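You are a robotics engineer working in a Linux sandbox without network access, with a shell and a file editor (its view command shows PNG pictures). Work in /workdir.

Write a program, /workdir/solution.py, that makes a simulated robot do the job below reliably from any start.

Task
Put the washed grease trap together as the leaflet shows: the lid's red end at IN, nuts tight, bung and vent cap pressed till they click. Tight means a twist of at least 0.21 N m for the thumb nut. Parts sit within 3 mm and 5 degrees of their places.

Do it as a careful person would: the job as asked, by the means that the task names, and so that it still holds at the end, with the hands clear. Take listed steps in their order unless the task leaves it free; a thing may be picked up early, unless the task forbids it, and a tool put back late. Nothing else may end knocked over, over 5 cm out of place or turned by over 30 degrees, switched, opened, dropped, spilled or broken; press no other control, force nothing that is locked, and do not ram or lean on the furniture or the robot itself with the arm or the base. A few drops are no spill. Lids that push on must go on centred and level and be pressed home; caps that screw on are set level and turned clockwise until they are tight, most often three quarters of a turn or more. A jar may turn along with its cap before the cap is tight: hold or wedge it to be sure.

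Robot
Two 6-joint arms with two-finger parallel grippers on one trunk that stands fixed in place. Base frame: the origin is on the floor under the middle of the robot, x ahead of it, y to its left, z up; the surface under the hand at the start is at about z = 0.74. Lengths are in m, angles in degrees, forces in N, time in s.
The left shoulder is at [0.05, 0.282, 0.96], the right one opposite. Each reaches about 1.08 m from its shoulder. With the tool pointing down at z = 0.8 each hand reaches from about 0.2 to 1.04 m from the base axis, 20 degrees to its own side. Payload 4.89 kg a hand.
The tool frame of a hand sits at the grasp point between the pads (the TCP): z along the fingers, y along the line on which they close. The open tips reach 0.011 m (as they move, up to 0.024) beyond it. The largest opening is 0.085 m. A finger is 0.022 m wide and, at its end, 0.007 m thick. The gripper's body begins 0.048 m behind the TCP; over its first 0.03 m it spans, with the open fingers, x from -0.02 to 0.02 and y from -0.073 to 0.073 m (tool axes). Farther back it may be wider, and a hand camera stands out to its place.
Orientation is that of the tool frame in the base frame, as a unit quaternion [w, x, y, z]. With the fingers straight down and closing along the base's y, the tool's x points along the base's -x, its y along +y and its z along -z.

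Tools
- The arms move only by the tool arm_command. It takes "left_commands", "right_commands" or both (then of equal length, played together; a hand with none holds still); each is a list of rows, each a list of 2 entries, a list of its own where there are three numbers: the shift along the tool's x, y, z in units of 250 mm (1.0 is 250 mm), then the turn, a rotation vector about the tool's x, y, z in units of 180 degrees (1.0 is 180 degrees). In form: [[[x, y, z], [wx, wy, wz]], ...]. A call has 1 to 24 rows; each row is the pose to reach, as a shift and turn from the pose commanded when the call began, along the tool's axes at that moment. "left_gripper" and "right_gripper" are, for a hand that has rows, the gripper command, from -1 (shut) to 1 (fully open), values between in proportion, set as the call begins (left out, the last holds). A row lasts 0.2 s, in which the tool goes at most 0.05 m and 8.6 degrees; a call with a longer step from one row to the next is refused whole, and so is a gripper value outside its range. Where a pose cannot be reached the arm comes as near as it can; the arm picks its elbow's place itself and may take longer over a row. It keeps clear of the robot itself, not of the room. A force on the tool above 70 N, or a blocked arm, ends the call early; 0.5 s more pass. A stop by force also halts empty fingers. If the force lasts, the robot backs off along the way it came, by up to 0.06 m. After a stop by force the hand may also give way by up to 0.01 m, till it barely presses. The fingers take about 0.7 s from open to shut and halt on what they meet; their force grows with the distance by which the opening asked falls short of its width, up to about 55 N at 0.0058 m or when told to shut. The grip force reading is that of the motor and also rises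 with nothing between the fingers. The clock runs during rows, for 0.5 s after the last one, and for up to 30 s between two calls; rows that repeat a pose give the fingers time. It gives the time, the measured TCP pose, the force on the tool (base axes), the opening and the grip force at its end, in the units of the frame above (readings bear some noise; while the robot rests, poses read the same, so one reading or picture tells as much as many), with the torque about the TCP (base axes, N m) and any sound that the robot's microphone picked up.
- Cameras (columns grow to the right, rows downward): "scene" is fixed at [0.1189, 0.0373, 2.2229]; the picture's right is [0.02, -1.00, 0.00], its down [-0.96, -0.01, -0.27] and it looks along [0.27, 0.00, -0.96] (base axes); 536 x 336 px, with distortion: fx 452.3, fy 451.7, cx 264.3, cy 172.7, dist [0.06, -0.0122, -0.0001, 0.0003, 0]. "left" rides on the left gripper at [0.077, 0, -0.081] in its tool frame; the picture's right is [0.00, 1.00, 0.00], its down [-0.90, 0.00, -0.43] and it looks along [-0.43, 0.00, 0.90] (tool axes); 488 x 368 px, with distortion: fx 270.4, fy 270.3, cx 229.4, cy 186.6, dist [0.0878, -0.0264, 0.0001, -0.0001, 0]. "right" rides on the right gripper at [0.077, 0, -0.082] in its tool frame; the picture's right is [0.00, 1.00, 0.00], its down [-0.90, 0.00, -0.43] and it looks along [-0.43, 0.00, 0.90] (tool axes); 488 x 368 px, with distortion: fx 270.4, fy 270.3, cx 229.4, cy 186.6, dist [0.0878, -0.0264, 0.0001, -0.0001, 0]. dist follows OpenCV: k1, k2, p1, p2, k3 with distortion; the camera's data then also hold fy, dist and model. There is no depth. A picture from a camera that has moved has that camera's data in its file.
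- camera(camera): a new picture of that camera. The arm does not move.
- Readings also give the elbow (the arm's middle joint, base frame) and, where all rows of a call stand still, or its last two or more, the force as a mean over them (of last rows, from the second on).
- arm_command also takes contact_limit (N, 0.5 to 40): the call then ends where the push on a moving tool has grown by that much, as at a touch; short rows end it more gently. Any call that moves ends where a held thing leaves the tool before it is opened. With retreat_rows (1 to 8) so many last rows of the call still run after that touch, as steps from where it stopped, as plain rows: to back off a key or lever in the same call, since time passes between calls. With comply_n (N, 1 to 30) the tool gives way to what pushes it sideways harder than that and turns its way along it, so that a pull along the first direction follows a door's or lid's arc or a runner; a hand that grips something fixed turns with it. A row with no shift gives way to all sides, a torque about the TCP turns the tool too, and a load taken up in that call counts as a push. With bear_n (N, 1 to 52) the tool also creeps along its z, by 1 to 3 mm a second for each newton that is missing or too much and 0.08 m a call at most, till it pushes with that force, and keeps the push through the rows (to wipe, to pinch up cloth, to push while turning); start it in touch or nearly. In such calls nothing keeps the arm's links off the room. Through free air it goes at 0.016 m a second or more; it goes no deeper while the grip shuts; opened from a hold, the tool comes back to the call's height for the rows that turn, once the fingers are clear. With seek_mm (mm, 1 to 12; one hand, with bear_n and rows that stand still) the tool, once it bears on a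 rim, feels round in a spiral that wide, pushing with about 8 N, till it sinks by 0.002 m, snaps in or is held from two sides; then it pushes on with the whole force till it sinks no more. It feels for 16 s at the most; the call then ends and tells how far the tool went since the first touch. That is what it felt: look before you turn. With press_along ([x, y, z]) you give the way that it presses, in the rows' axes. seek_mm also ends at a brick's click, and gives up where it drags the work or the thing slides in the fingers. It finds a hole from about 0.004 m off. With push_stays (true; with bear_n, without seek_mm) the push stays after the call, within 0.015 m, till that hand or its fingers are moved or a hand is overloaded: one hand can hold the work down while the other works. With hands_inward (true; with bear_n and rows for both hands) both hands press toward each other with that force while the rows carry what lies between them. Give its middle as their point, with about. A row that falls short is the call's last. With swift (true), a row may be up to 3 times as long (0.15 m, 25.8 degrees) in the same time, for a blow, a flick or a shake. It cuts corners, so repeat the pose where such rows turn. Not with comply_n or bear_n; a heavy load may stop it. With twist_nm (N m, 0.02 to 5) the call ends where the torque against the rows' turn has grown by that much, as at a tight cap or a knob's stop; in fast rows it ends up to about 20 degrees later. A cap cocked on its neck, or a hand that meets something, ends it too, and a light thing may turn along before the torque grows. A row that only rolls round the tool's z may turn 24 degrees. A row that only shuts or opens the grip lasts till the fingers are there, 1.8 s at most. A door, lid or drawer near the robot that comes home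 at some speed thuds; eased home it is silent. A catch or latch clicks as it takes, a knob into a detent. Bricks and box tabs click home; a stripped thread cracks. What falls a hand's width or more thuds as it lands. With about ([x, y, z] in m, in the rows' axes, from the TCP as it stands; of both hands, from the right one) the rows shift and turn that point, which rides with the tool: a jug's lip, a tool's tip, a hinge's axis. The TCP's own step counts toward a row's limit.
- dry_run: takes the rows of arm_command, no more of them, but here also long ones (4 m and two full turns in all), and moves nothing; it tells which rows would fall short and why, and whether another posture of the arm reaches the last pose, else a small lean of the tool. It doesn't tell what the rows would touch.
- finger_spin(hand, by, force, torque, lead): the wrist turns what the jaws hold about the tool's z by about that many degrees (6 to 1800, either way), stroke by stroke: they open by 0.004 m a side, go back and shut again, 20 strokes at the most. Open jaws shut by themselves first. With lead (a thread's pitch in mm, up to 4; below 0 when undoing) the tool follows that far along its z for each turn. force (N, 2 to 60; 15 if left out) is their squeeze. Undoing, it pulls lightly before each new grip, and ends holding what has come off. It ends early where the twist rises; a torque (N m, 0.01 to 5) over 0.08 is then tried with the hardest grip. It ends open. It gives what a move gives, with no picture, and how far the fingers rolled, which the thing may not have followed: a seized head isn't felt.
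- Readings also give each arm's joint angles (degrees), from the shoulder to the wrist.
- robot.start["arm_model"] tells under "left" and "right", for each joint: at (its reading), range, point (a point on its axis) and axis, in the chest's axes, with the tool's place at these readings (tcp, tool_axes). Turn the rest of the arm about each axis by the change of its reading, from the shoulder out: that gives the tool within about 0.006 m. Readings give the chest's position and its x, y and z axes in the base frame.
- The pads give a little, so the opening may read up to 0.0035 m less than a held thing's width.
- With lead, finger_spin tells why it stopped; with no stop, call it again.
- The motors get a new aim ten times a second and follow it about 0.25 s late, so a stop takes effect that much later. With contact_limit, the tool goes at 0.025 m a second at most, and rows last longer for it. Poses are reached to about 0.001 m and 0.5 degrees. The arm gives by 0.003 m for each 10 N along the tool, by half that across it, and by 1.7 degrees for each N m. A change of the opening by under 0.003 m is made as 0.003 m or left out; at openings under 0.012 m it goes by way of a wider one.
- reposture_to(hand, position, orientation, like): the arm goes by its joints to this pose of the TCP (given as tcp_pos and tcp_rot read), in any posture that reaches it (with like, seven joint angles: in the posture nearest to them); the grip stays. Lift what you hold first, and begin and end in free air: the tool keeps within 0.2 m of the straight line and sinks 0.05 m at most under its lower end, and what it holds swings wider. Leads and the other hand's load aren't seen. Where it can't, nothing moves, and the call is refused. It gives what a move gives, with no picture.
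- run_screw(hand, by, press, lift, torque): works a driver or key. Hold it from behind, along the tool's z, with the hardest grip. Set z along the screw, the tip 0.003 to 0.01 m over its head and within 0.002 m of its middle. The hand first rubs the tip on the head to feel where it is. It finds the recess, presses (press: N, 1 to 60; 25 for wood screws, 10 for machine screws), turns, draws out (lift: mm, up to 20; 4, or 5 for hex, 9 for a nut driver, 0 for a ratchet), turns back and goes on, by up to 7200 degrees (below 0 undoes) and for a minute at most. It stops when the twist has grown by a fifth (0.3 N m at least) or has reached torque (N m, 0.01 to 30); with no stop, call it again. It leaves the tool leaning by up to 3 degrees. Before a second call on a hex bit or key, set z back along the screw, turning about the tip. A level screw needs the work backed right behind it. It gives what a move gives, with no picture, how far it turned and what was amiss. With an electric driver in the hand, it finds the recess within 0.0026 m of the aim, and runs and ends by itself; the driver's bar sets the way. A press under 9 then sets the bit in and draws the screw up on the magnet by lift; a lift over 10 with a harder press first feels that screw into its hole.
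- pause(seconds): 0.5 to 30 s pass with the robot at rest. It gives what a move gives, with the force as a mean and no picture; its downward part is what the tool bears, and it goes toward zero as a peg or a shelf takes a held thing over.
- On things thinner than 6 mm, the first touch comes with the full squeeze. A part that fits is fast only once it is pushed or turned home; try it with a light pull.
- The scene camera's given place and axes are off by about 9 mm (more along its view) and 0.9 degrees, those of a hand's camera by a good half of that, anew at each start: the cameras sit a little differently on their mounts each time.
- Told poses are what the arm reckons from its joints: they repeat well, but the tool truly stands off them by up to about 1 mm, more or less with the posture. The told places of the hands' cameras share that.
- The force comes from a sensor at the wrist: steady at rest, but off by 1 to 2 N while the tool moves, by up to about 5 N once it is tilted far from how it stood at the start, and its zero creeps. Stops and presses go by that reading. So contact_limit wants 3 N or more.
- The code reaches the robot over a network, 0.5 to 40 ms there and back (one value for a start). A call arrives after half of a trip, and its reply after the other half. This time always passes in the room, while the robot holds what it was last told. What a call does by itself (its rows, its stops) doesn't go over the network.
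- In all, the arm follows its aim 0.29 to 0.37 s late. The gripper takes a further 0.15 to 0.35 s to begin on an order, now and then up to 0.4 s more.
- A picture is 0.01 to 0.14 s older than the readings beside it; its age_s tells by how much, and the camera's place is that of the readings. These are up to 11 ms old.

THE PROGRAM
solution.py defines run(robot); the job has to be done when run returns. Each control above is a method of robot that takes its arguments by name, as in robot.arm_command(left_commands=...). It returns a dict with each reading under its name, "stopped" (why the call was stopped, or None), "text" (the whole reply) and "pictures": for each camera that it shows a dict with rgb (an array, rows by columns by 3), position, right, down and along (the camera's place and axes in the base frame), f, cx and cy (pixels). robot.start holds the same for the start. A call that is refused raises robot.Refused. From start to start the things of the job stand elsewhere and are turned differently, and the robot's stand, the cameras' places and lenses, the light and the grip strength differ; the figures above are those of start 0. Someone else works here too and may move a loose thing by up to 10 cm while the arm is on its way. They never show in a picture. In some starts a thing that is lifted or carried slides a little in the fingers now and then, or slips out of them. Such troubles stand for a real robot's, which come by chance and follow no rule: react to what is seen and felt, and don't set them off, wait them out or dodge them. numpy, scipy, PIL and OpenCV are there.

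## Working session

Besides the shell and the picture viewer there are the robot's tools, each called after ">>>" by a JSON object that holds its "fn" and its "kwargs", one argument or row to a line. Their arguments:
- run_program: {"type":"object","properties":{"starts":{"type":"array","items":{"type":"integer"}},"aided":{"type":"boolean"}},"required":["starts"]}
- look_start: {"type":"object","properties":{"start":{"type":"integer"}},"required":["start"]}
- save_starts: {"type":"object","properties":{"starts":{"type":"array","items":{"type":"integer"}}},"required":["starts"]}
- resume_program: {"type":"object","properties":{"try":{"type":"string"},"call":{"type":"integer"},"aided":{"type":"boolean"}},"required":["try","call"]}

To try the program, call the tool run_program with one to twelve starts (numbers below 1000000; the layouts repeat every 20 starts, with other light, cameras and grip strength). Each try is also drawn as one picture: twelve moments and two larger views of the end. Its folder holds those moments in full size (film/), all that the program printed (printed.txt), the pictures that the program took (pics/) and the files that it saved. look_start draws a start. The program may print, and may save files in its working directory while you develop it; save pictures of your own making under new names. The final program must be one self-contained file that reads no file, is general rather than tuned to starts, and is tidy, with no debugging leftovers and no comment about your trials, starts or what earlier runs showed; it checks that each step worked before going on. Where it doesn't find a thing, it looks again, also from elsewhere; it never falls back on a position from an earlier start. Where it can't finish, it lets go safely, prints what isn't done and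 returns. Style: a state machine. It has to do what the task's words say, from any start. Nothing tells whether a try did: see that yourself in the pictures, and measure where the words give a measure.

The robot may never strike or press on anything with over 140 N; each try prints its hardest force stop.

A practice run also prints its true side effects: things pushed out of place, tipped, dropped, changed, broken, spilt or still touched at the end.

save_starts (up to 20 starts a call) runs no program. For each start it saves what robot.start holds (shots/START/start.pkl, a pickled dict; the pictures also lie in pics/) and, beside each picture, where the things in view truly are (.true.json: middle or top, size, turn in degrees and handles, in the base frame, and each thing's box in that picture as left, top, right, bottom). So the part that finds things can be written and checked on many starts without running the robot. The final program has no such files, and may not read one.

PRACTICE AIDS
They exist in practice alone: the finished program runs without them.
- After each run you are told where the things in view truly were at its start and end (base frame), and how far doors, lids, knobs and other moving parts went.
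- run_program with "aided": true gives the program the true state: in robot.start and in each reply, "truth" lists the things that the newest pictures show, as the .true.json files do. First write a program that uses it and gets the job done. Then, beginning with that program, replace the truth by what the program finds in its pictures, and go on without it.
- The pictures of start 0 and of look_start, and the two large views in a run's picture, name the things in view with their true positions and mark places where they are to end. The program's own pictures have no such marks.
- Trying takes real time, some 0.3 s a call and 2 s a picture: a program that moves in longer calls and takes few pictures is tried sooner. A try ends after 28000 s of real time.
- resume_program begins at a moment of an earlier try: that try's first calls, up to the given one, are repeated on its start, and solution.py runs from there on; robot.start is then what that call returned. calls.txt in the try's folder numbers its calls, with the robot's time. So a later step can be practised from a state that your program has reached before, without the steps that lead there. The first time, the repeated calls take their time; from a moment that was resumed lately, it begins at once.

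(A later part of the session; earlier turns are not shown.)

View /workdir/dev/sheet0.png

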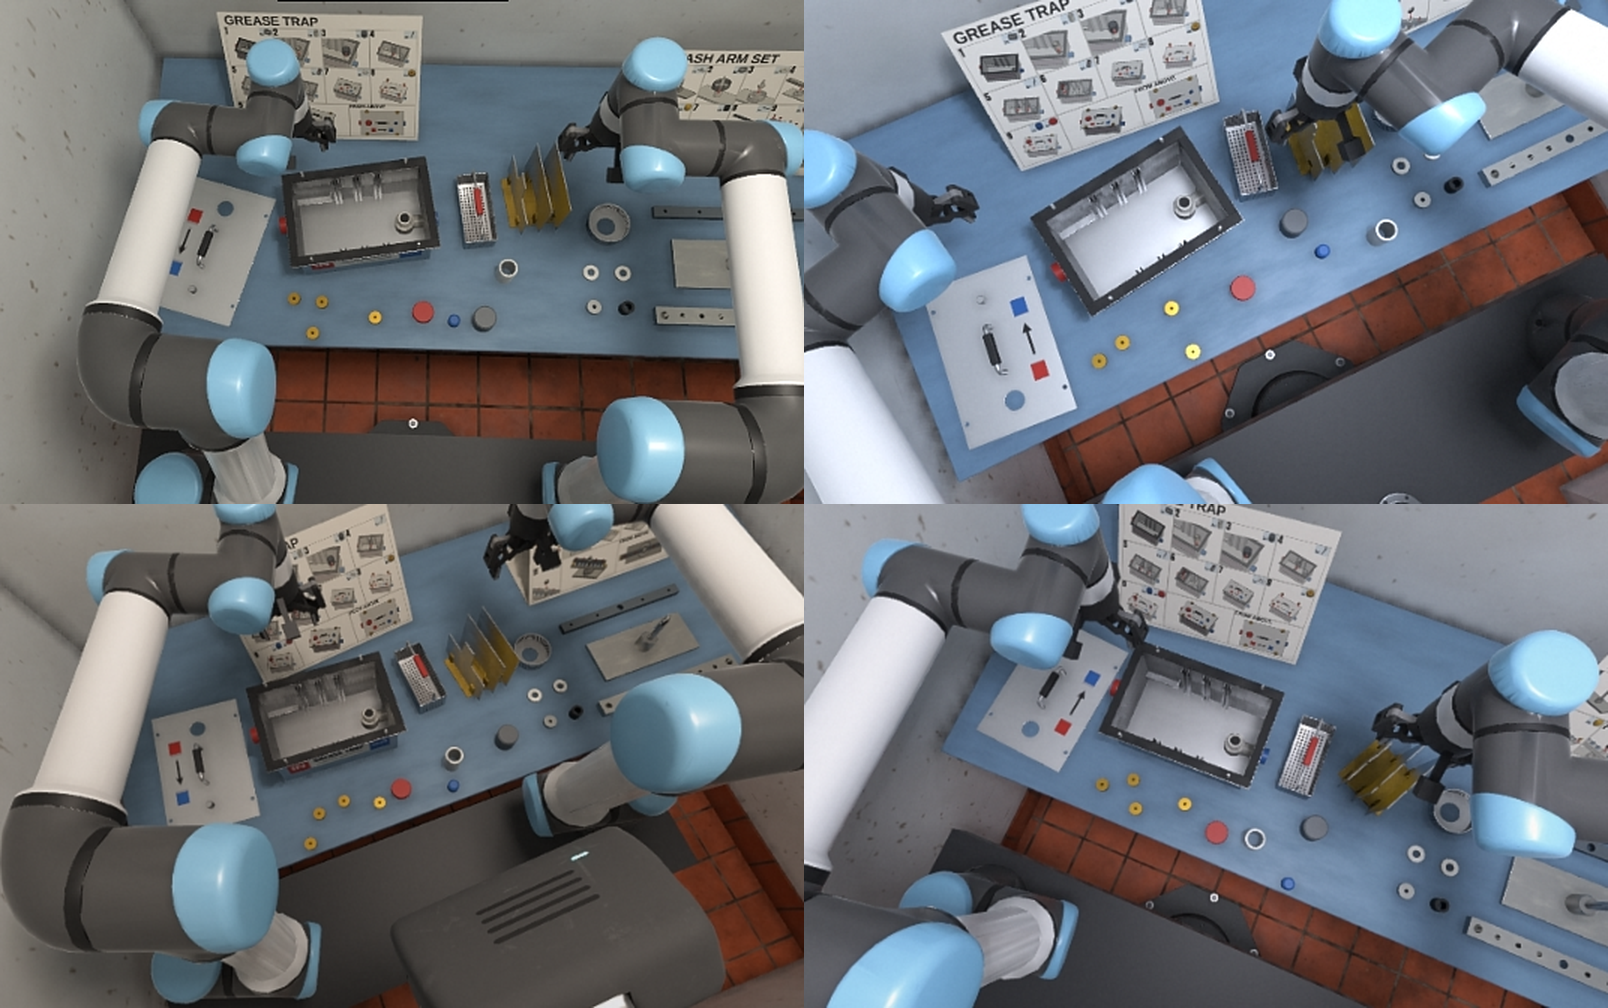

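View /workdir/dev/sheet4.png

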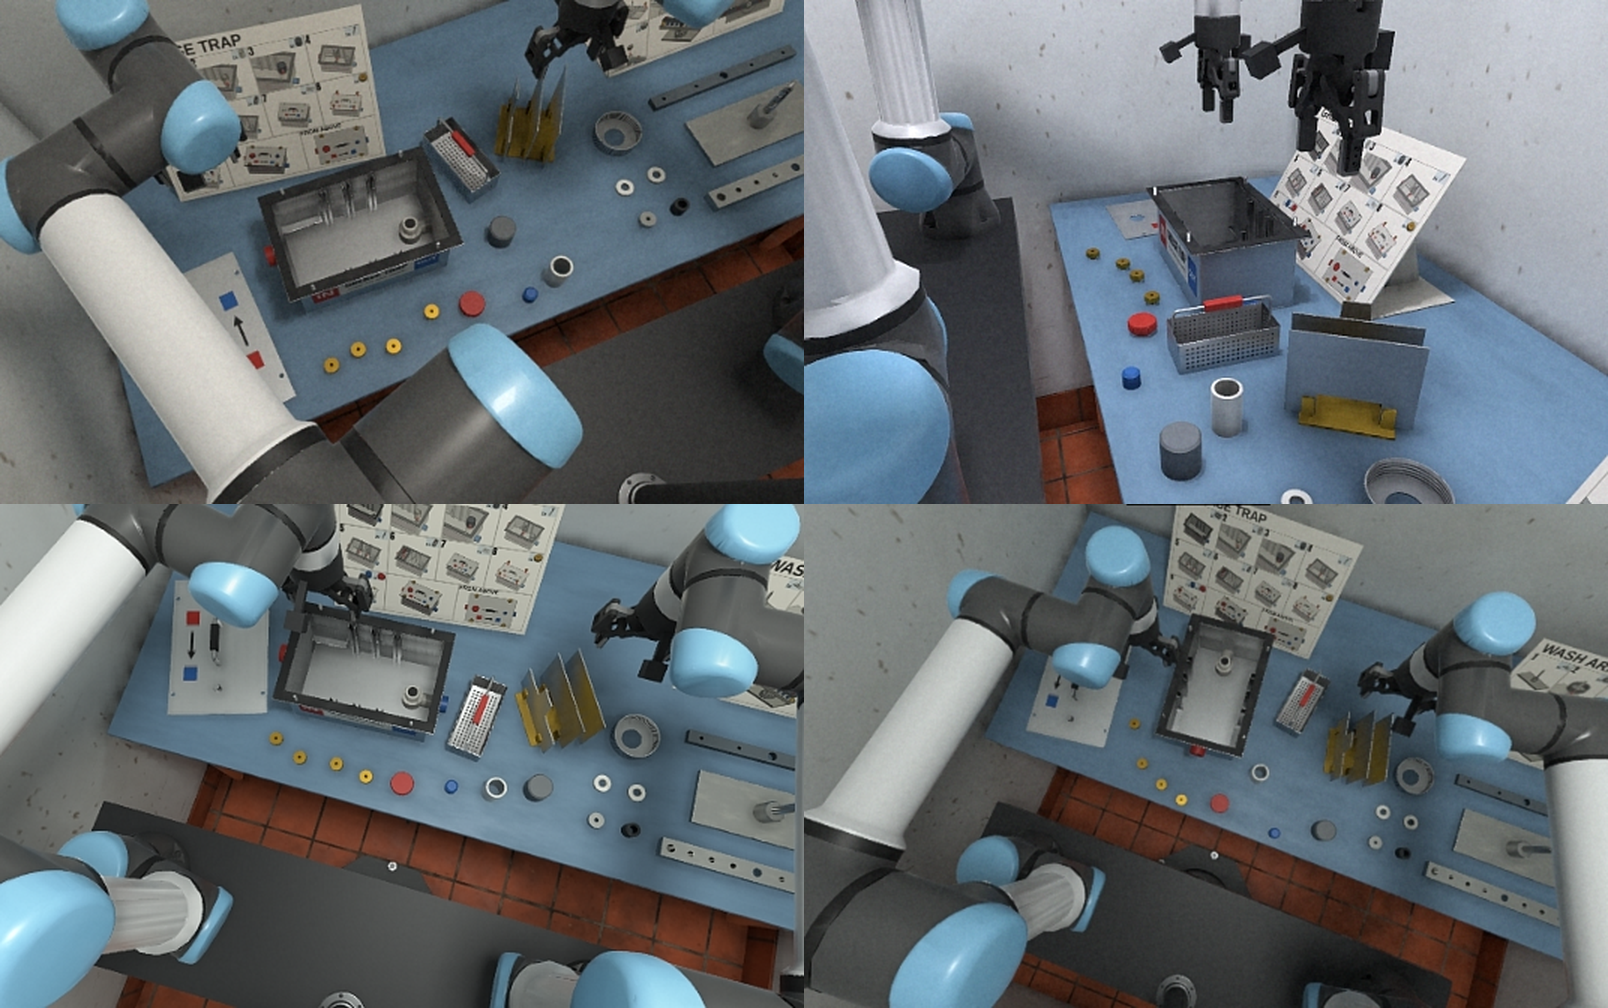

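View /workdir/dev/sheet8.png

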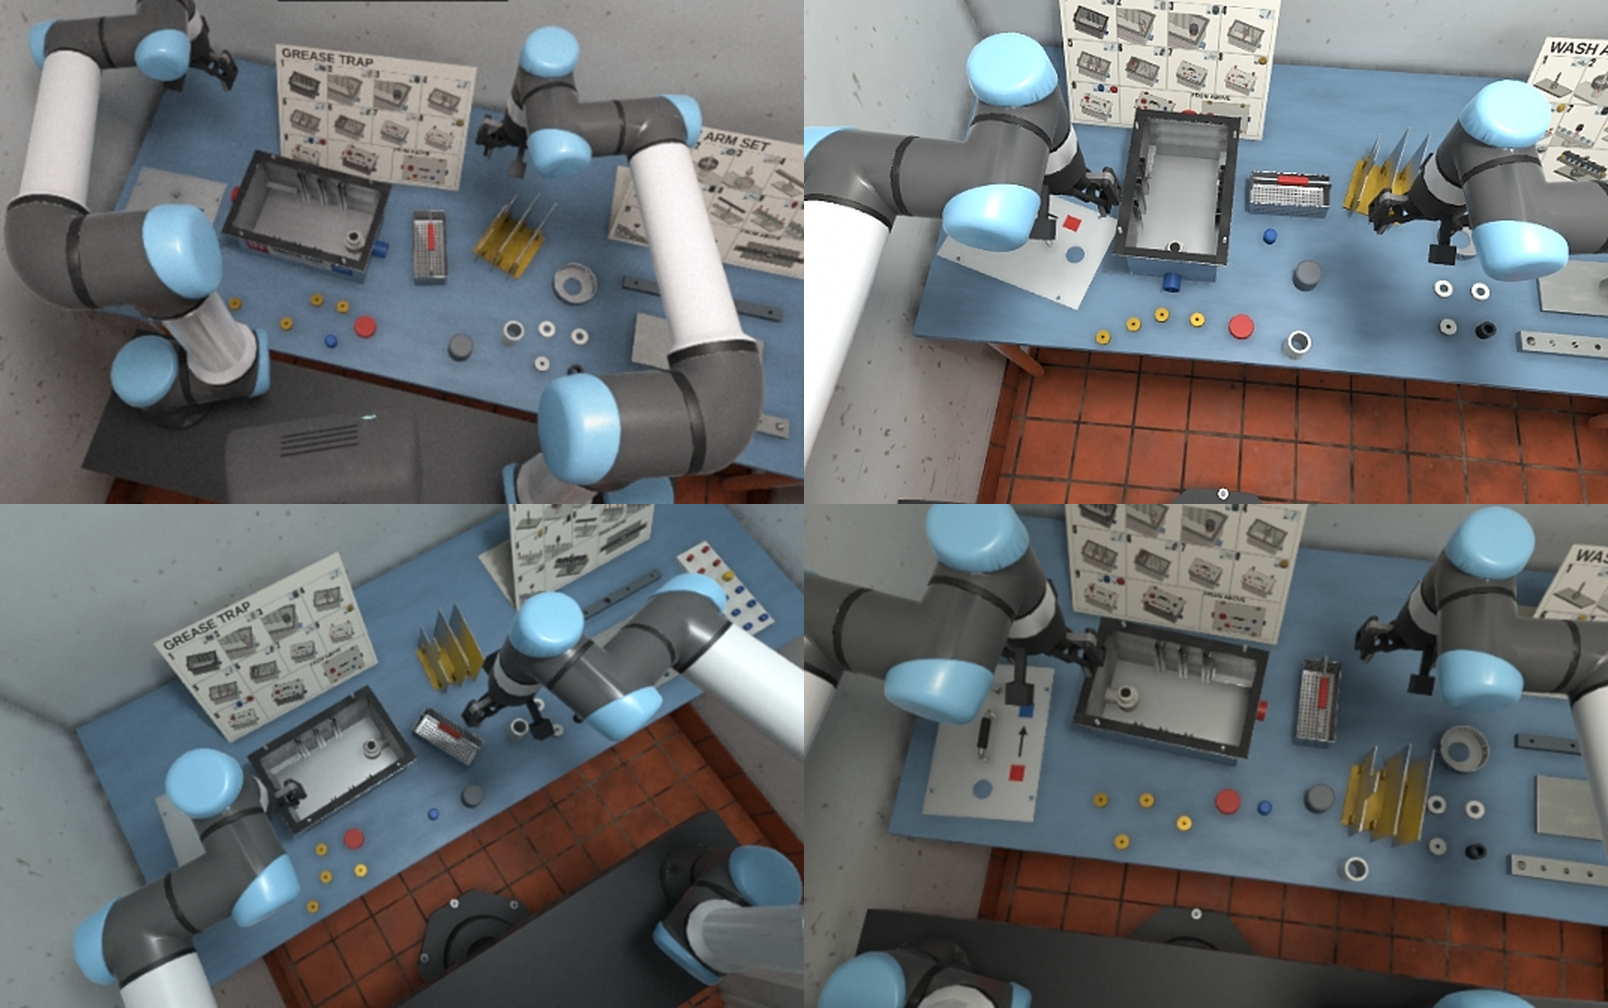

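View /workdir/dev/sheet12.png

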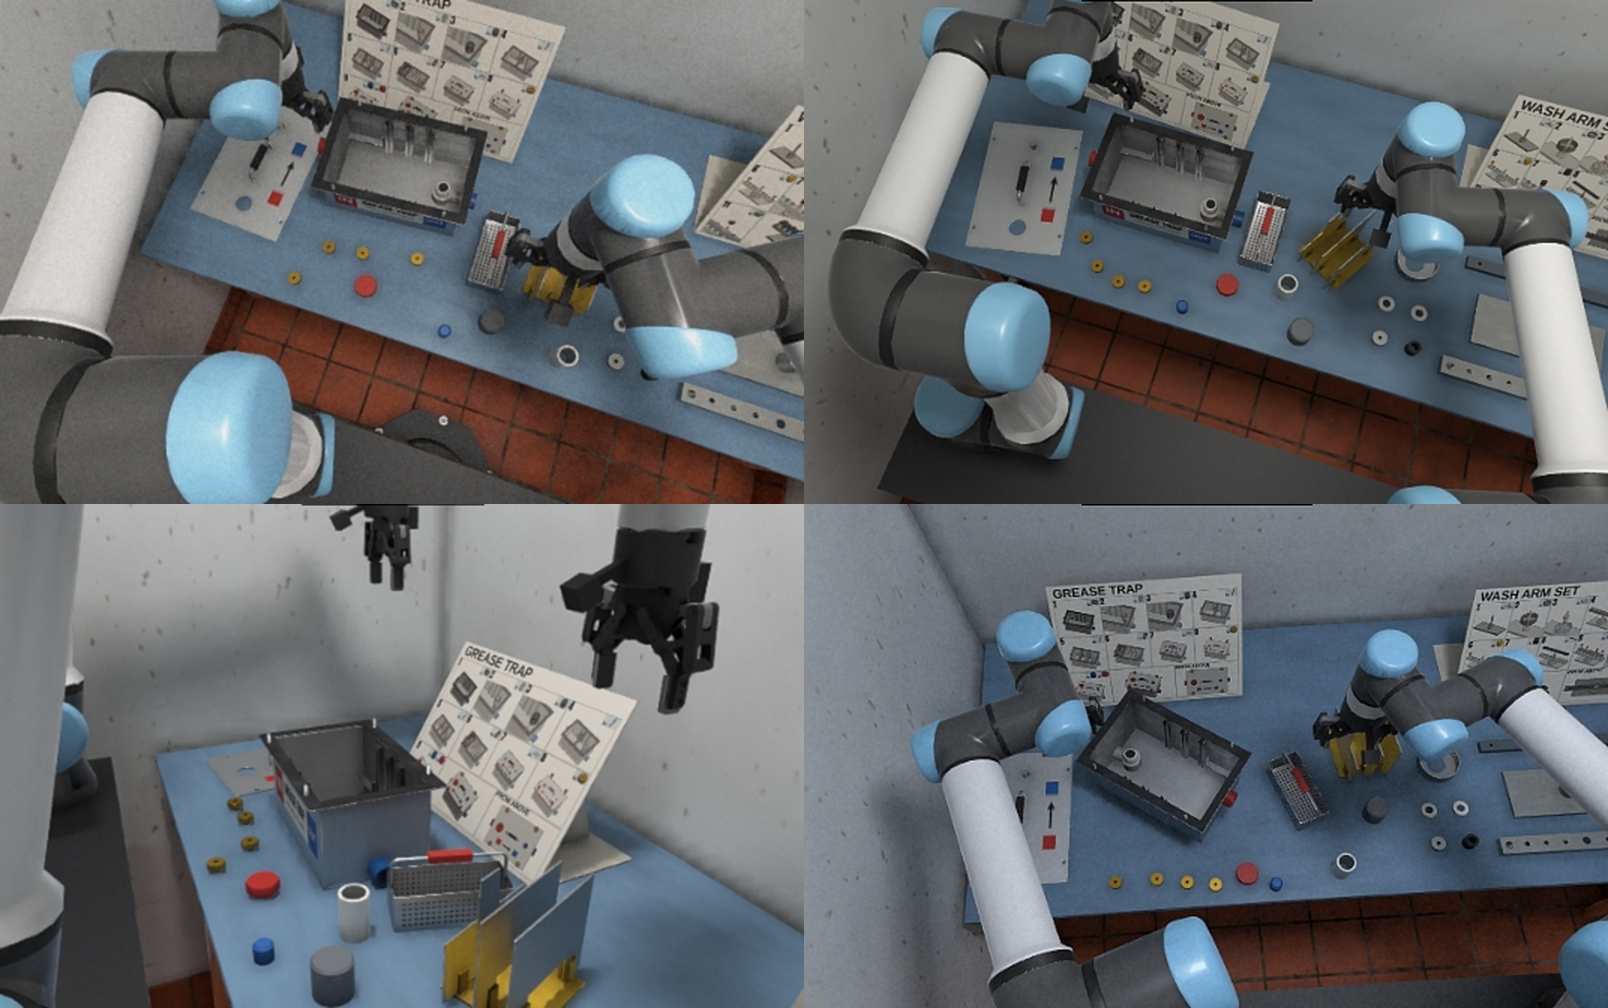

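```bash
cd /workdir && cat > dev/lib0.py <<'E'
import json, pickle
import numpy as np, cv2
from scipy.spatial.transform import Rotation as Rot

def q2R(q): return Rot.from_quat([q[1],q[2],q[3],q[0]]).as_matrix()
def R2q(R):
    x,y,z,w=Rot.from_matrix(R).as_quat(); return [w,x,y,z]
def Rz(d): return Rot.from_euler('z',d,degrees=True).as_matrix()
def Ry(d): return Rot.from_euler('y',d,degrees=True).as_matrix()
def Rx(d): return Rot.from_euler('x',d,degrees=True).as_matrix()
DOWN=np.diag([-1.,1.,-1.])
def down(yaw,pitch=0): return Rz(yaw)@Ry(-pitch)@DOWN

class Bot:
    def __init__(s,robot):
        s.r=robot; s.last=robot.start; s.n=0
        s.cmd={h:s.pose(h) for h in('left','right')}
    def pose(s,h): return np.array(s.last[h+'_tcp_pos']),q2R(s.last[h+'_tcp_rot'])
    def move(s,h,p=None,R=None,grip=None,step=0.045,astep=8.0,hold=0,**kw):
        p0,R0=s.cmd[h]
        p=p0 if p is None else np.array(p,float); R=R0 if R is None else R
        rv=Rot.from_matrix(R0.T@R).as_rotvec()
        n=max(1,int(np.ceil(max(np.linalg.norm(p-p0)/step,np.degrees(np.linalg.norm(rv))/astep))))
        way=[(p0+(p-p0)*k/n,R0@Rot.from_rotvec(rv*k/n).as_matrix()) for k in range(1,n+1)]+[(p,R)]*hold
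        while way:
            part,way=way[:24],way[24:]
            a,A=s.cmd[h]
            rows=[[list(A.T@(q-a)/0.25),list(Rot.from_matrix(A.T@Q).as_rotvec()/np.pi)] for q,Q in part]
            args={h+'_commands':rows}
            if grip is not None: args[h+'_gripper']=grip
            s.last=s.r.arm_command(**args,**kw)
            s.cmd[h]=part[-1]
            if s.last['stopped'] or 'bear_n' in kw or 'comply_n' in kw:
                s.cmd[h]=s.pose(h)
            if s.last['stopped']:
                print('STOP',s.last['stopped']); break
        return s.last
    def snap(s,c,name):
        r=s.r.camera(camera=c)
        pickle.dump(r,open(name+'.pkl','wb'))
        return r
def cam_at(c,yaw,pitch):
    R=down(yaw,pitch); return np.array(c)-R@np.array([0.077,0,-0.081]),R
E
cat dev/lib0.py > solution.py; cat >> solution.py <<'E'

def run(robot):
    b=Bot(robot)
    print(robot.start.get('truth'))
    r=b.move('left',[0.62,0.24,1.10])
    print(r['text']); print({k:v for k,v in r.items() if k not in('pictures','text')}); print(r['pictures'].keys())
    n=np.array([-0.87,0,0.5])
    for i,(y,x,z) in enumerate([(0.35,0.935,0.93),(0.22,0.935,0.93),(0.09,0.935,0.93),(0.09,0.90,0.86),(0.22,0.90,0.86),(0.35,0.90,0.86)]):
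        c=np.array([x,y,z])+n*0.165
        p,R=cam_at(c,0,35)
        r=b.move('left',p,R,grip=1)
        print(p,r['left_tcp_pos'])
        r=b.snap('left',f'leaf{i}')
    print(r['text']); print({k:v for k,v in r.items() if k not in('pictures','text')})
    b.move('left',[0.65,0.3,1.1],down(0))
    # tank views
    for i,(c,yaw,pitch) in enumerate([((0.61,0.131,1.2),10,-25),((0.61,0.131,1.08),10,-25),((0.50,0.11,1.05),10,0),((0.61,0.2,1.05),-80,0),((0.61,0.05,1.05),100,0),((0.56,0.47,1.05),0,-25),((0.42,0.47,0.95),0,0),((0.33,0.24,0.90),0,0),((0.33,0.0,0.90),0,0)]):
        p,R=cam_at(c,yaw,pitch)
        if i==5: b.move('left',[0.56,0.47,1.08],down(0))
        if i==7: b.move('left',[0.40,0.24,1.0],down(0))
        r=b.move('left',p,R)
        b.snap('left',f'l{i}')
    b.move('left',[0.45,0.4,1.1],down(0))
    for i,(c,yaw,pitch) in enumerate([((0.33,-0.14,0.93),0,0),((0.52,-0.125,0.97),0,0),((0.52,-0.26,1.0),0,0),((0.68,-0.12,1.03),-80,0),((0.66,-0.26,1.0),100,0)]):
        p,R=cam_at(c,yaw,pitch)
        r=b.move('right',p,R)
        b.snap('right',f'r{i}')
    b.move('right',[0.55,-0.3,1.1],down(0))
E
```

```text
(no output)
```

>>> {"fn": "run_program", "kwargs": {
  "starts": [0],
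  "aided": true
}}

```text
start 0: the program ran to its end; ended at 52 s after 46 calls; force stops 0; side effects: none; picture: runs/002_start0/film.png
truly, at the start (base frame, m): grease trap tank middle [0.61, 0.131, 0.819], turned -80.0 degrees; baffle plate middle [0.695, -0.255, 0.811], turned -80.0 degrees; weir plate middle [0.688, -0.214, 0.811], turned -80.0 degrees; baffle plate middle [0.702, -0.294, 0.811], turned -80.0 degrees; scrap basket middle [0.656, -0.122, 0.787], turned -83.0 degrees; standpipe middle [0.515, -0.189, 0.772], turned 74.0 degrees; pipe hood middle [0.41, -0.14, 0.764], turned -2.0 degrees; grease trap lid middle [0.559, 0.474, 0.764], turned 165.0 degrees; thumb nut middle [0.446, 0.275, 0.748], turned -107.0 degrees; thumb nut middle [0.441, 0.214, 0.748], turned 73.0 degrees; thumb nut middle [0.371, 0.23, 0.748], turned 106.0 degrees; thumb nut middle [0.409, 0.096, 0.748], turned 72.0 degrees; inspection bung middle [0.424, -0.009, 0.75], turned 79.0 degrees; vent cap middle [0.407, -0.076, 0.752], turned -14.0 degrees; grease trap leaflet middle [0.934, 0.221, 0.873], turned -90.0 degrees; baffle holder middle [0.695, -0.253, 0.758], turned -80.0 degrees
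truly, at the end (base frame, m): grease trap tank middle [0.61, 0.131, 0.819], turned -80.0 degrees; baffle plate middle [0.695, -0.255, 0.811], turned -80.0 degrees; weir plate middle [0.688, -0.214, 0.811], turned -80.0 degrees; baffle plate middle [0.702, -0.294, 0.811], turned -80.0 degrees; scrap basket middle [0.656, -0.122, 0.787], turned -83.0 degrees; standpipe middle [0.515, -0.189, 0.772], turned 74.0 degrees; pipe hood middle [0.41, -0.14, 0.764], turned -2.0 degrees; grease trap lid middle [0.559, 0.474, 0.764], turned 165.0 degrees; thumb nut middle [0.446, 0.275, 0.748], turned -107.0 degrees; thumb nut middle [0.441, 0.214, 0.748], turned 73.0 degrees; thumb nut middle [0.371, 0.23, 0.748], turned 106.0 degrees; thumb nut middle [0.409, 0.096, 0.748], turned 72.0 degrees; inspection bung middle [0.424, -0.009, 0.75], turned 79.0 degrees; vent cap middle [0.407, -0.076, 0.752], turned -14.0 degrees; baffle holder middle [0.695, -0.253, 0.758], turned -80.0 degrees; filter cup middle [0.635, -0.42, 0.755], turned -90.0 degrees
09       0.92031407] [0.8659, 0.09, 0.9206]
[0.8659844  0.22       0.92031407] [0.8658, 0.2198, 0.9209]
[0.8659844  0.35       0.92031407] [0.8659, 0.3503, 0.9203]
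taken
{'stopped': None, 'taken': '', 'truth': [{'name': 'grease trap tank', 'centre': [0.61, 0.131, 0.819], 'size': [0.34, 0.206, 0.158], 'yaw': -80.0, 'tilt': 0, 'foot_top_z': [0.74, 0.898]}, {'name': 'baffle plate', 'centre': [0.695, -0.255, 0.811], 'size': [0.003, 0.161, 0.13], 'yaw': -80.0, 'tilt': 2, 'foot_top_z': [0.746, 0.876]}, {'name': 'weir plate', 'centre': [0.688, -0.214, 0.811], 'size': [0.003, 0.161, 0.13], 'yaw': -80.0, 'tilt': 0, 'foot_top_z': [0.746, 0.876]}, {'name': 'baffle plate', 'centre': [0.702, -0.294, 0.811], 'size': [0.003, 0.161, 0.13], 'yaw': -80.0, 'tilt': 2, 'foot_top_z': [0.746, 0.876]}, {'name': 'scrap basket', 'centre': [0.656, -0.122, 0.787], 'size': [0.072, 0.16, 0.095], 'yaw': -83.0, 'tilt': 0, 'foot_top_z': [0.74, 0.835]}, {'name': 'standpipe', 'centre': [0.515, -0.189, 0.772], 'size': [0.04, 0.04, 0.064], 'yaw': 74.0, 'tilt': 0, 'foot_top_z': [0.74, 0.804]}, {'name': 'pipe hood', 'centre': [0.41, -0.14, 0.764], 'size': [0.05, 0.05, 0.048], 'yaw': -2.0, 'tilt': 0, 'foot_top_z': [0.74, 0.788]}, {'name': 'grease trap lid', 'centre': [0.559, 0.474, 0.764], 'size': [0.31, 0.206, 0.049], 'yaw': 165.0, 'tilt': 0, 'foot_top_z': [0.74, 0.789]}, {'name': 'thumb nut', 'centre': [0.446, 0.275, 0.748], 'size': [0.028, 0.028, 0.016], 'yaw': -107.0, 'tilt': 0, 'foot_top_z': [0.74, 0.756]}, {'name': 'thumb nut', 'centre': [0.441, 0.214, 0.748], 'size': [0.028, 0.028, 0.016], 'yaw': 73.0, 'tilt': 0, 'foot_top_z': [0.74, 0.756]}, {'name': 'thumb nut', 'centre': [0.371, 0.23, 0.748], 'size': [0.028, 0.028, 0.016], 'yaw': 106.0, 'tilt': 0, 'foot_top_z': [0.74, 0.756]}, {'name': 'thumb nut', 'centre': [0.409, 0.096, 0.748], 'size': [0.028, 0.028, 0.016], 'yaw': 72.0, 'tilt': 0, 'foot_top_z': [0.74, 0.756]}, {'name': 'inspection bung', 'centre': [0.424, -0.009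, 0.75], 'size': [0.048, 0.048, 0.021], 'yaw': 79.0, 'tilt': 0, 'foot_top_z': [0.74, 0.761]}, {'name': 'vent cap', 'centre': [0.407, -0.076, 0.752], 'size': [0.026, 0.026, 0.025], 'yaw': -14.0, 'tilt': 0, 'foot_top_z': [0.74, 0.765]}, {'name': 'grease trap leaflet', 'centre': [0.934, 0.221, 0.873], 'size': [0.42, 0.193, 0.265], 'yaw': -90.0, 'tilt': 0, 'foot_top_z': [0.74, 1.005]}, {'name': 'baffle holder', 'centre': [0.695, -0.253, 0.758], 'size': [0.12, 0.12, 0.036], 'yaw': -80.0, 'tilt': 0, 'foot_top_z': [0.74, 0.776]}]}
```

```bash
cd /workdir && ls runs/ runs/002_start0 runs/002_start0/pics | head -120; cut -c1-1500 runs/002_start0/printed.txt | sed -n 2,40p; cat runs/002_start0/calls.txt | cut -c1-200 | head -20
```

```text
runs/:
002_start0

runs/002_start0:
calls.txt
film
film.png
l0.pkl
l1.pkl
l2.pkl
l3.pkl
l4.pkl
l5.pkl
l6.pkl
l7.pkl
l8.pkl
leaf0.pkl
leaf1.pkl
leaf2.pkl
leaf3.pkl
leaf4.pkl
leaf5.pkl
pics
printed.txt
r0.pkl
r1.pkl
r2.pkl
r3.pkl
r4.pkl
solution.py

runs/002_start0/pics:
000_left.json
000_left.png
000_right.json
000_right.png
000_scene.json
000_scene.png
003_left.json
003_left.png
005_left.json
005_left.png
008_left.json
008_left.png
010_left.json
010_left.png
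012_left.json
012_left.png
014_left.json
014_left.png
018_left.json
018_left.png
020_left.json
020_left.png
022_left.json
022_left.png
025_left.json
025_left.png
028_left.json
028_left.png
031_left.json
031_left.png
034_left.json
034_left.png
037_left.json
037_left.png
040_left.json
040_left.png
044_right.json
044_right.png
046_right.json
046_right.png
048_right.json
048_right.png
051_right.json
051_right.png
053_right.json
053_right.png
t: 1.3
left_tcp_pos: [0.6199, 0.2397, 1.0996]
left_tcp_rot: [0.0, -0.001, 1.0, 0.0]
left_contact_force: [0.6, 0.0, -0.3]
left_wrist_torque: [0.01, 0.09, -0.01]
left_width: 0.0852
left_grasp_force: 0.0
left_joint angles: [4.7, 11.2, 0.0, 84.0, 95.2, 90.0, 4.8]
left_elbow: [0.1412, 0.406, 1.377]
right_tcp_pos: [0.6339, -0.2911, 1.1274]
right_tcp_rot: [0.0, 0.0, 1.0, 0.0]
right_contact_force: [-0.1, 0.0, -0.3]
right_wrist_torque: [0.0, -0.02, -0.01]
right_width: 0.0852
right_grasp_force: 0.1
right_joint angles: [-0.5, 11.0, 0.0, 80.2, 91.2, 90.0, -0.6]
right_elbow: [0.1409, -0.4139, 1.3769]
left joints allow a turn about the tool's z of: [180.0, -170.0]
chest position: [-0.0002, 0.0001, 0.9599]
chest axes: [[1.0, 0.0001, 0.0001], [-0.0001, 1.0, 0.0], [-0.0001, 0.0, 1.0]]
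{'stopped': None, 't': 1.3, 'left_tcp_pos': [0.6199, 0.2397, 1.0996], 'left_tcp_rot': [0.0, -0.001, 1.0, 0.0], 'left_contact_force': [0.6, 0.0, -0.3], 'left_wrist_torque': [0.01, 0.09, -0.01], 'left_width': 0.0852, 'left_grasp_force': 0.0, 'left_joint angles': [4.7, 11.2, 0.0, 84.0, 95.2, 90.0, 4.8], 'left_elbow': [0.1412, 0.406, 1.377], 'right_tcp_pos': [0.6339, -0.2911, 1.1274], 'right_tcp_rot': [0.0, 0.0, 1.0, 0.0], 'right_contact_force': [-0.1, 0.0, -0.3], 'right_wrist_torque': [0.0, -0.02, -0.01], 'right_width': 0.0852, 'right_grasp_force': 0.1, 'right_joint angles': [-0.5, 11.0, 0.0, 80.2, 91.2, 90.0, -0.6], 'right_elbow': [0.1409, -0.4139, 1.3769], "left joints allow a turn about the tool's z of": [180.0, -170.0], 'chest position': [-0.0002, 0.0001, 0.9599], 'chest axes': [[1.0, 0.0001, 0.0001], [-0.0001, 1.0, 0.0], [-0.0001, 0.0, 1.0]], 'truth': [{'name': 'grease trap tank', 'centre': [0.61, 0.131, 0.819], 'size': [0.34, 0.206, 0.158], 'yaw': -80.0, 'tilt': 0, 'foot_top_z': [0.74, 0.898]}, {'name': 'baffle plate', 'centre': [0.695, -0.255, 0.811], 'size': [0.003, 0.161, 0.13], 'yaw': -80.0, 'tilt': 2, 'foot_top_z': [0.746, 0.876]}, {'name': 'weir plate', 'centre': [0.688, -0.214, 0.811], 'size': [0.003, 0.161, 0.13], 'yaw': -80.0, 'tilt': 0, 'foot_top_z': [0.746, 0.876]}, {'name': 'baffle plate', 'centre': [0.702, -0.294, 0.811], 'size': [0.003, 0.161, 0.13], 'yaw': -80.0, 'tilt': 2, 'foot_top_z': [0.746, 0.876]}, {'name': 'scrap basket', 'centre': [0.656, -0.122, 0.7
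dict_keys([])
[0.9009844  0.35       0.99031407] [0.9009, 0.3497, 0.9911]
[0.9009844  0.22       0.99031407] [0.9013, 0.2191, 0.9907]
[0.9009844  0.09       0.99031407] [0.9015, 0.0893, 0.9905]
[0.8659844  0.09       0.92031407] [0.8659, 0.09, 0.9206]
[0.8659844  0.22       0.92031407] [0.8658, 0.2198, 0.9209]
[0.8659844  0.35       0.92031407] [0.8659, 0.3503, 0.9203]
taken
{'stopped': None, 'taken': '', 'truth': [{'name': 'grease trap tank', 'centre': [0.61, 0.131, 0.819], 'size': [0.34, 0.206, 0.158], 'yaw': -80.0, 'tilt': 0, 'foot_top_z': [0.74, 0.898]}, {'name': 'baffle plate', 'centre': [0.695, -0.255, 0.811], 'size': [0.003, 0.161, 0.13], 'yaw': -80.0, 'tilt': 2, 'foot_top_z': [0.746, 0.876]}, {'name': 'weir plate', 'centre': [0.688, -0.214, 0.811], 'size': [0.003, 0.161, 0.13], 'yaw': -80.0, 'tilt': 0, 'foot_top_z': [0.746, 0.876]}, {'name': 'baffle plate', 'centre': [0.702, -0.294, 0.811], 'size': [0.003, 0.161, 0.13], 'yaw': -80.0, 'tilt': 2, 'foot_top_z': [0.746, 0.876]}, {'name': 'scrap basket', 'centre': [0.656, -0.122, 0.787], 'size': [0.072, 0.16, 0.095], 'yaw': -83.0, 'tilt': 0, 'foot_top_z': [0.74, 0.835]}, {'name': 'standpipe', 'centre': [0.515, -0.189, 0.772], 'size': [0.04, 0.04, 0.064], 'yaw': 74.0, 'tilt': 0, 'foot_top_z': [0.74, 0.804]}, {'name': 'pipe hood', 'centre': [0.41, -0.14, 0.764], 'size': [0.05, 0.05, 0.048], 'yaw': -2.0, 'tilt': 0, 'foot_top_z': [0.74, 0.788]}, {'name': 'grease trap lid', 'centre': [0.559, 0.474, 0.764], 'size': [0.31, 0.206, 0.049], 'yaw': 165.0, 'tilt': 0, 'foot_top_z': [0.74, 0.789]}, {'name': 'thumb nut', 'centre': [0.446, 0.275, 0.748], 'size': [0.028, 0.028, 0.016], 'yaw': -107.0, 'tilt': 0, 'foot_top_z': [0.74, 0.756]}, {'name': 'thumb nut', 'centre': [0.441, 0.214, 0.748], 'size': [0.028, 0.028, 0.016], 'yaw': 73.0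, 'tilt': 0, 'foot_top_z': [0.74, 0.756]}, {'name': 'thumb nut', 'centre': 
1 1.3 s arm_command
2 3.6 s arm_command
3 3.6 s camera
4 4.9 s arm_command
5 4.9 s camera
6 6.2 s arm_command
7 6.2 s camera
8 7.2 s arm_command
9 7.2 s camera
10 8.5 s arm_command
11 8.5 s camera
12 9.8 s arm_command
13 9.8 s camera
14 11.9 s arm_command
15 13.5 s arm_command
16 13.5 s camera
17 14.8 s arm_command
18 14.8 s camera
19 16.3 s arm_command
20 16.3 s camera
```

View /workdir/runs/002_start0/film.png

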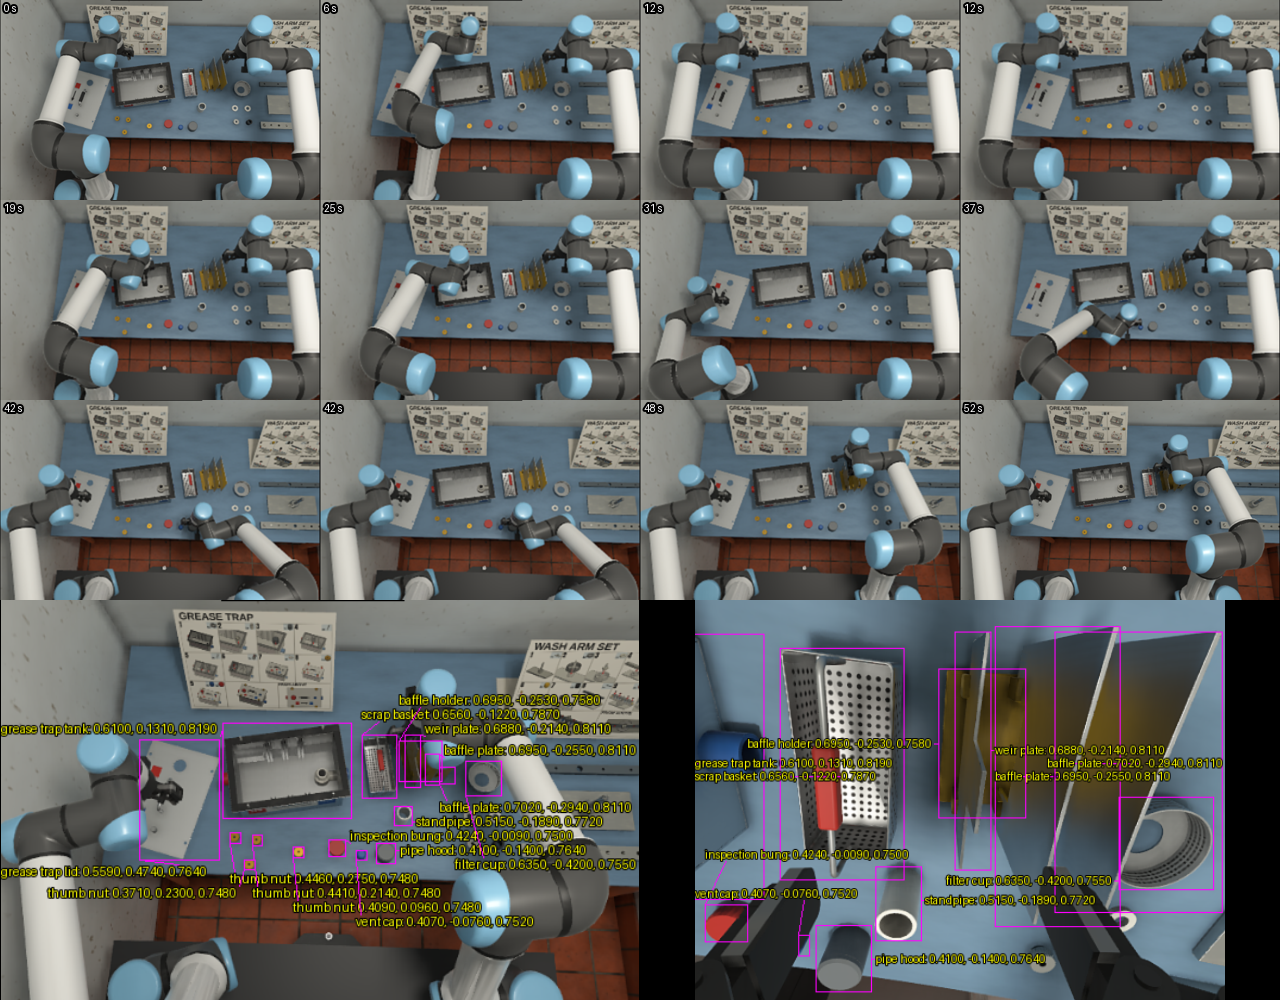

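```bash
cd /workdir && cat > dev/sheet.py <<'E'
import sys,pickle,numpy as np,cv2
# usage: sheet.py out cols scale rot files...
out,cols,sc,rot=sys.argv[1],int(sys.argv[2]),float(sys.argv[3]),int(sys.argv[4])
ims=[]
for f in sys.argv[5:]:
    if f.endswith('.pkl'):
        d=pickle.load(open(f,'rb')); d=list(d['pictures'].values())[0] if 'pictures' in d else d
        im=d['rgb'][...,::-1].copy()
    else: im=cv2.imread(f)
    if rot: im=im[::-1,::-1].copy()
    im=cv2.resize(im,None,fx=sc,fy=sc,interpolation=cv2.INTER_CUBIC)
    cv2.putText(im,f.split('/')[-1],(4,14),0,0.5,(0,255,0),1)
    ims.append(im)
H=max(i.shape[0] for i in ims);W=max(i.shape[1] for i in ims)
rows=(len(ims)+cols-1)//cols
S=np.zeros((rows*H,cols*W,3),np.uint8)
for k,i in enumerate(ims): S[k//cols*H:k//cols*H+i.shape[0],k%cols*W:k%cols*W+i.shape[1]]=i
cv2.imwrite(out,S)
E
cd runs/002_start0; python3 ../../dev/sheet.py ../../dev/a.png 2 1.8 1 leaf0.pkl leaf2.pkl leaf5.pkl leaf3.pkl
```

```text
(no output)
```

View /workdir/dev/a.png

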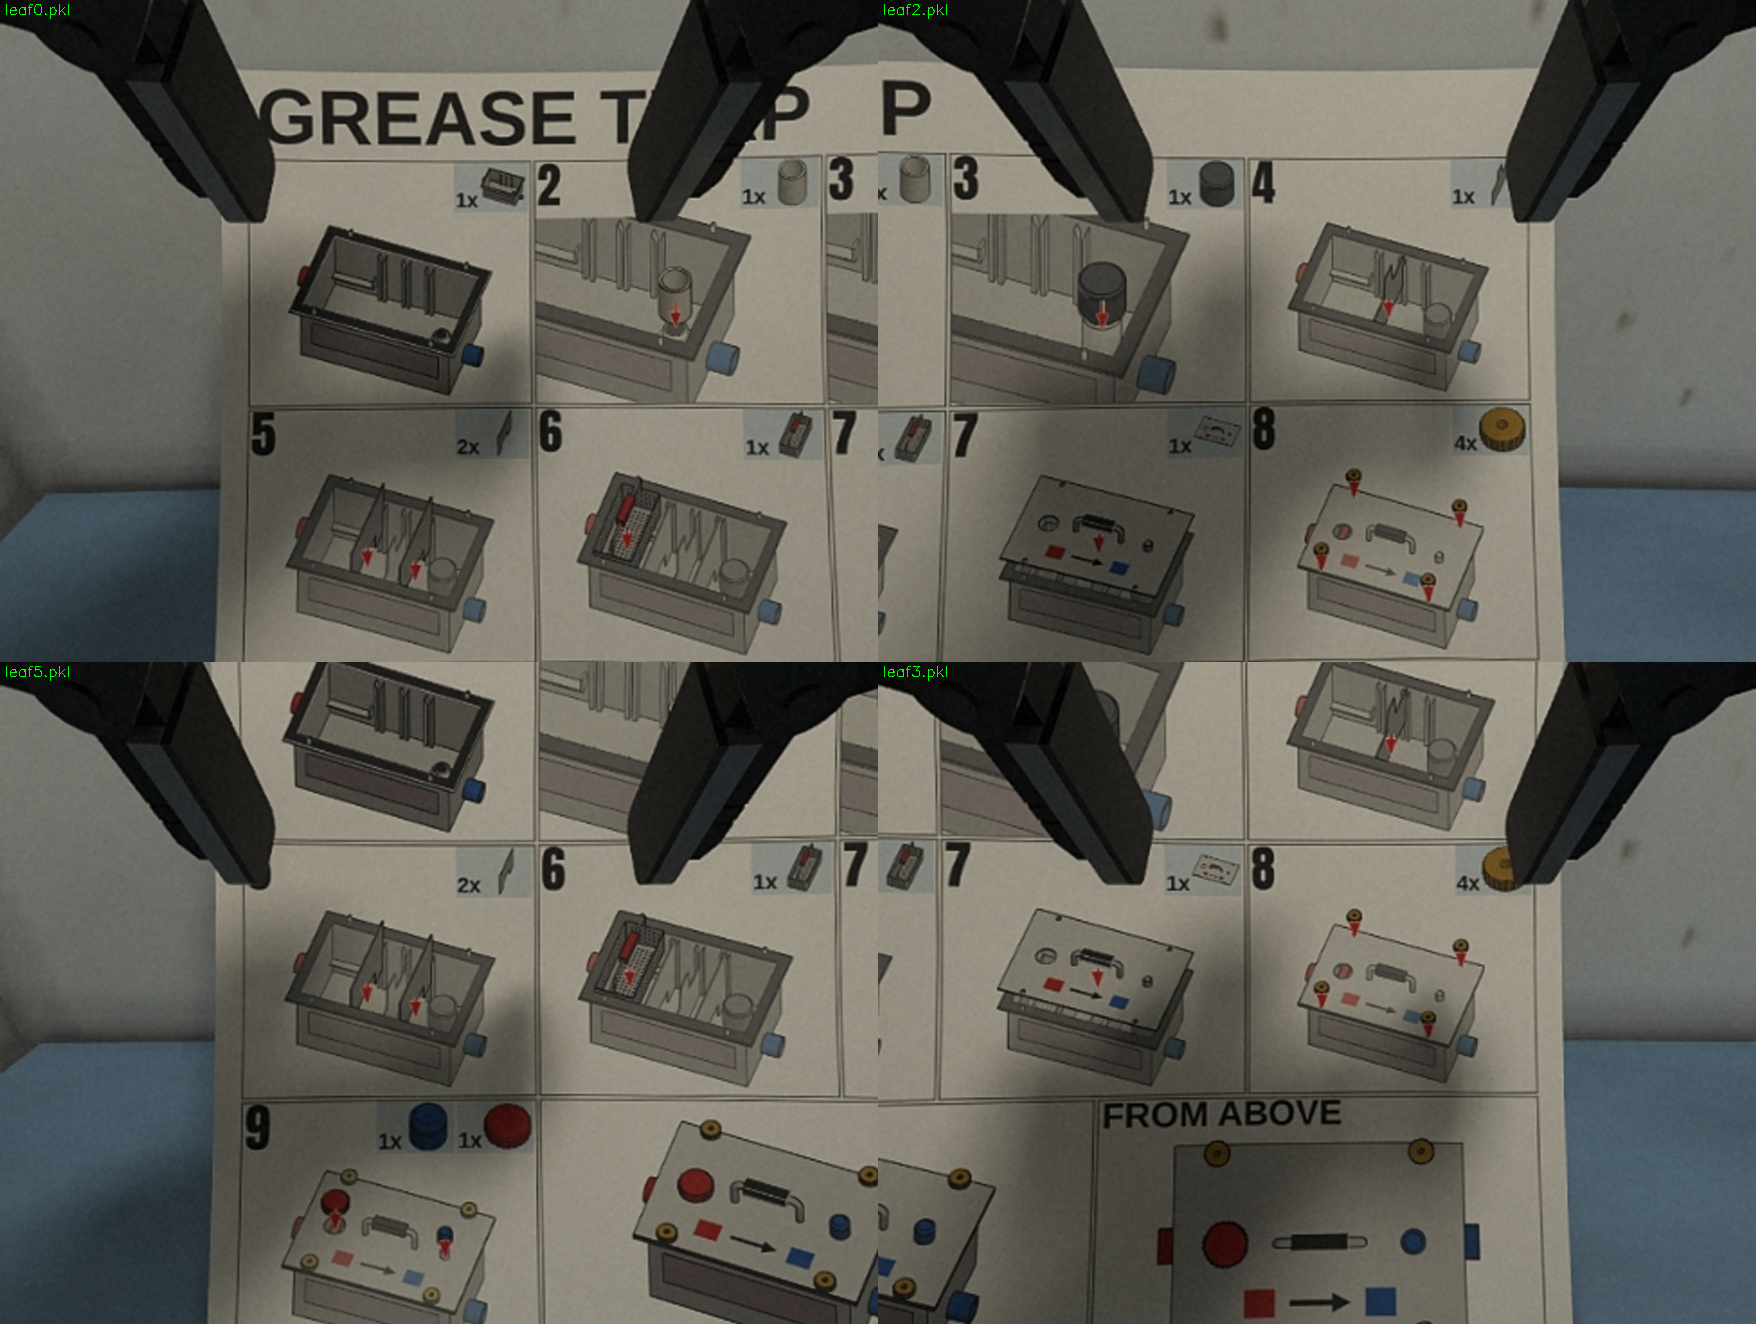

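```bash
cd /workdir/runs/002_start0; python3 ../../dev/sheet.py ../../dev/a.png 2 1.8 1 l0.pkl l1.pkl l3.pkl l4.pkl; python3 ../../dev/sheet.py ../../dev/b.png 2 1.8 1 l5.pkl l6.pkl l7.pkl l8.pkl; python3 ../../dev/sheet.py ../../dev/c.png 2 1.8 1 r0.pkl r1.pkl r2.pkl r3.pkl
```

```text
(no output)
```

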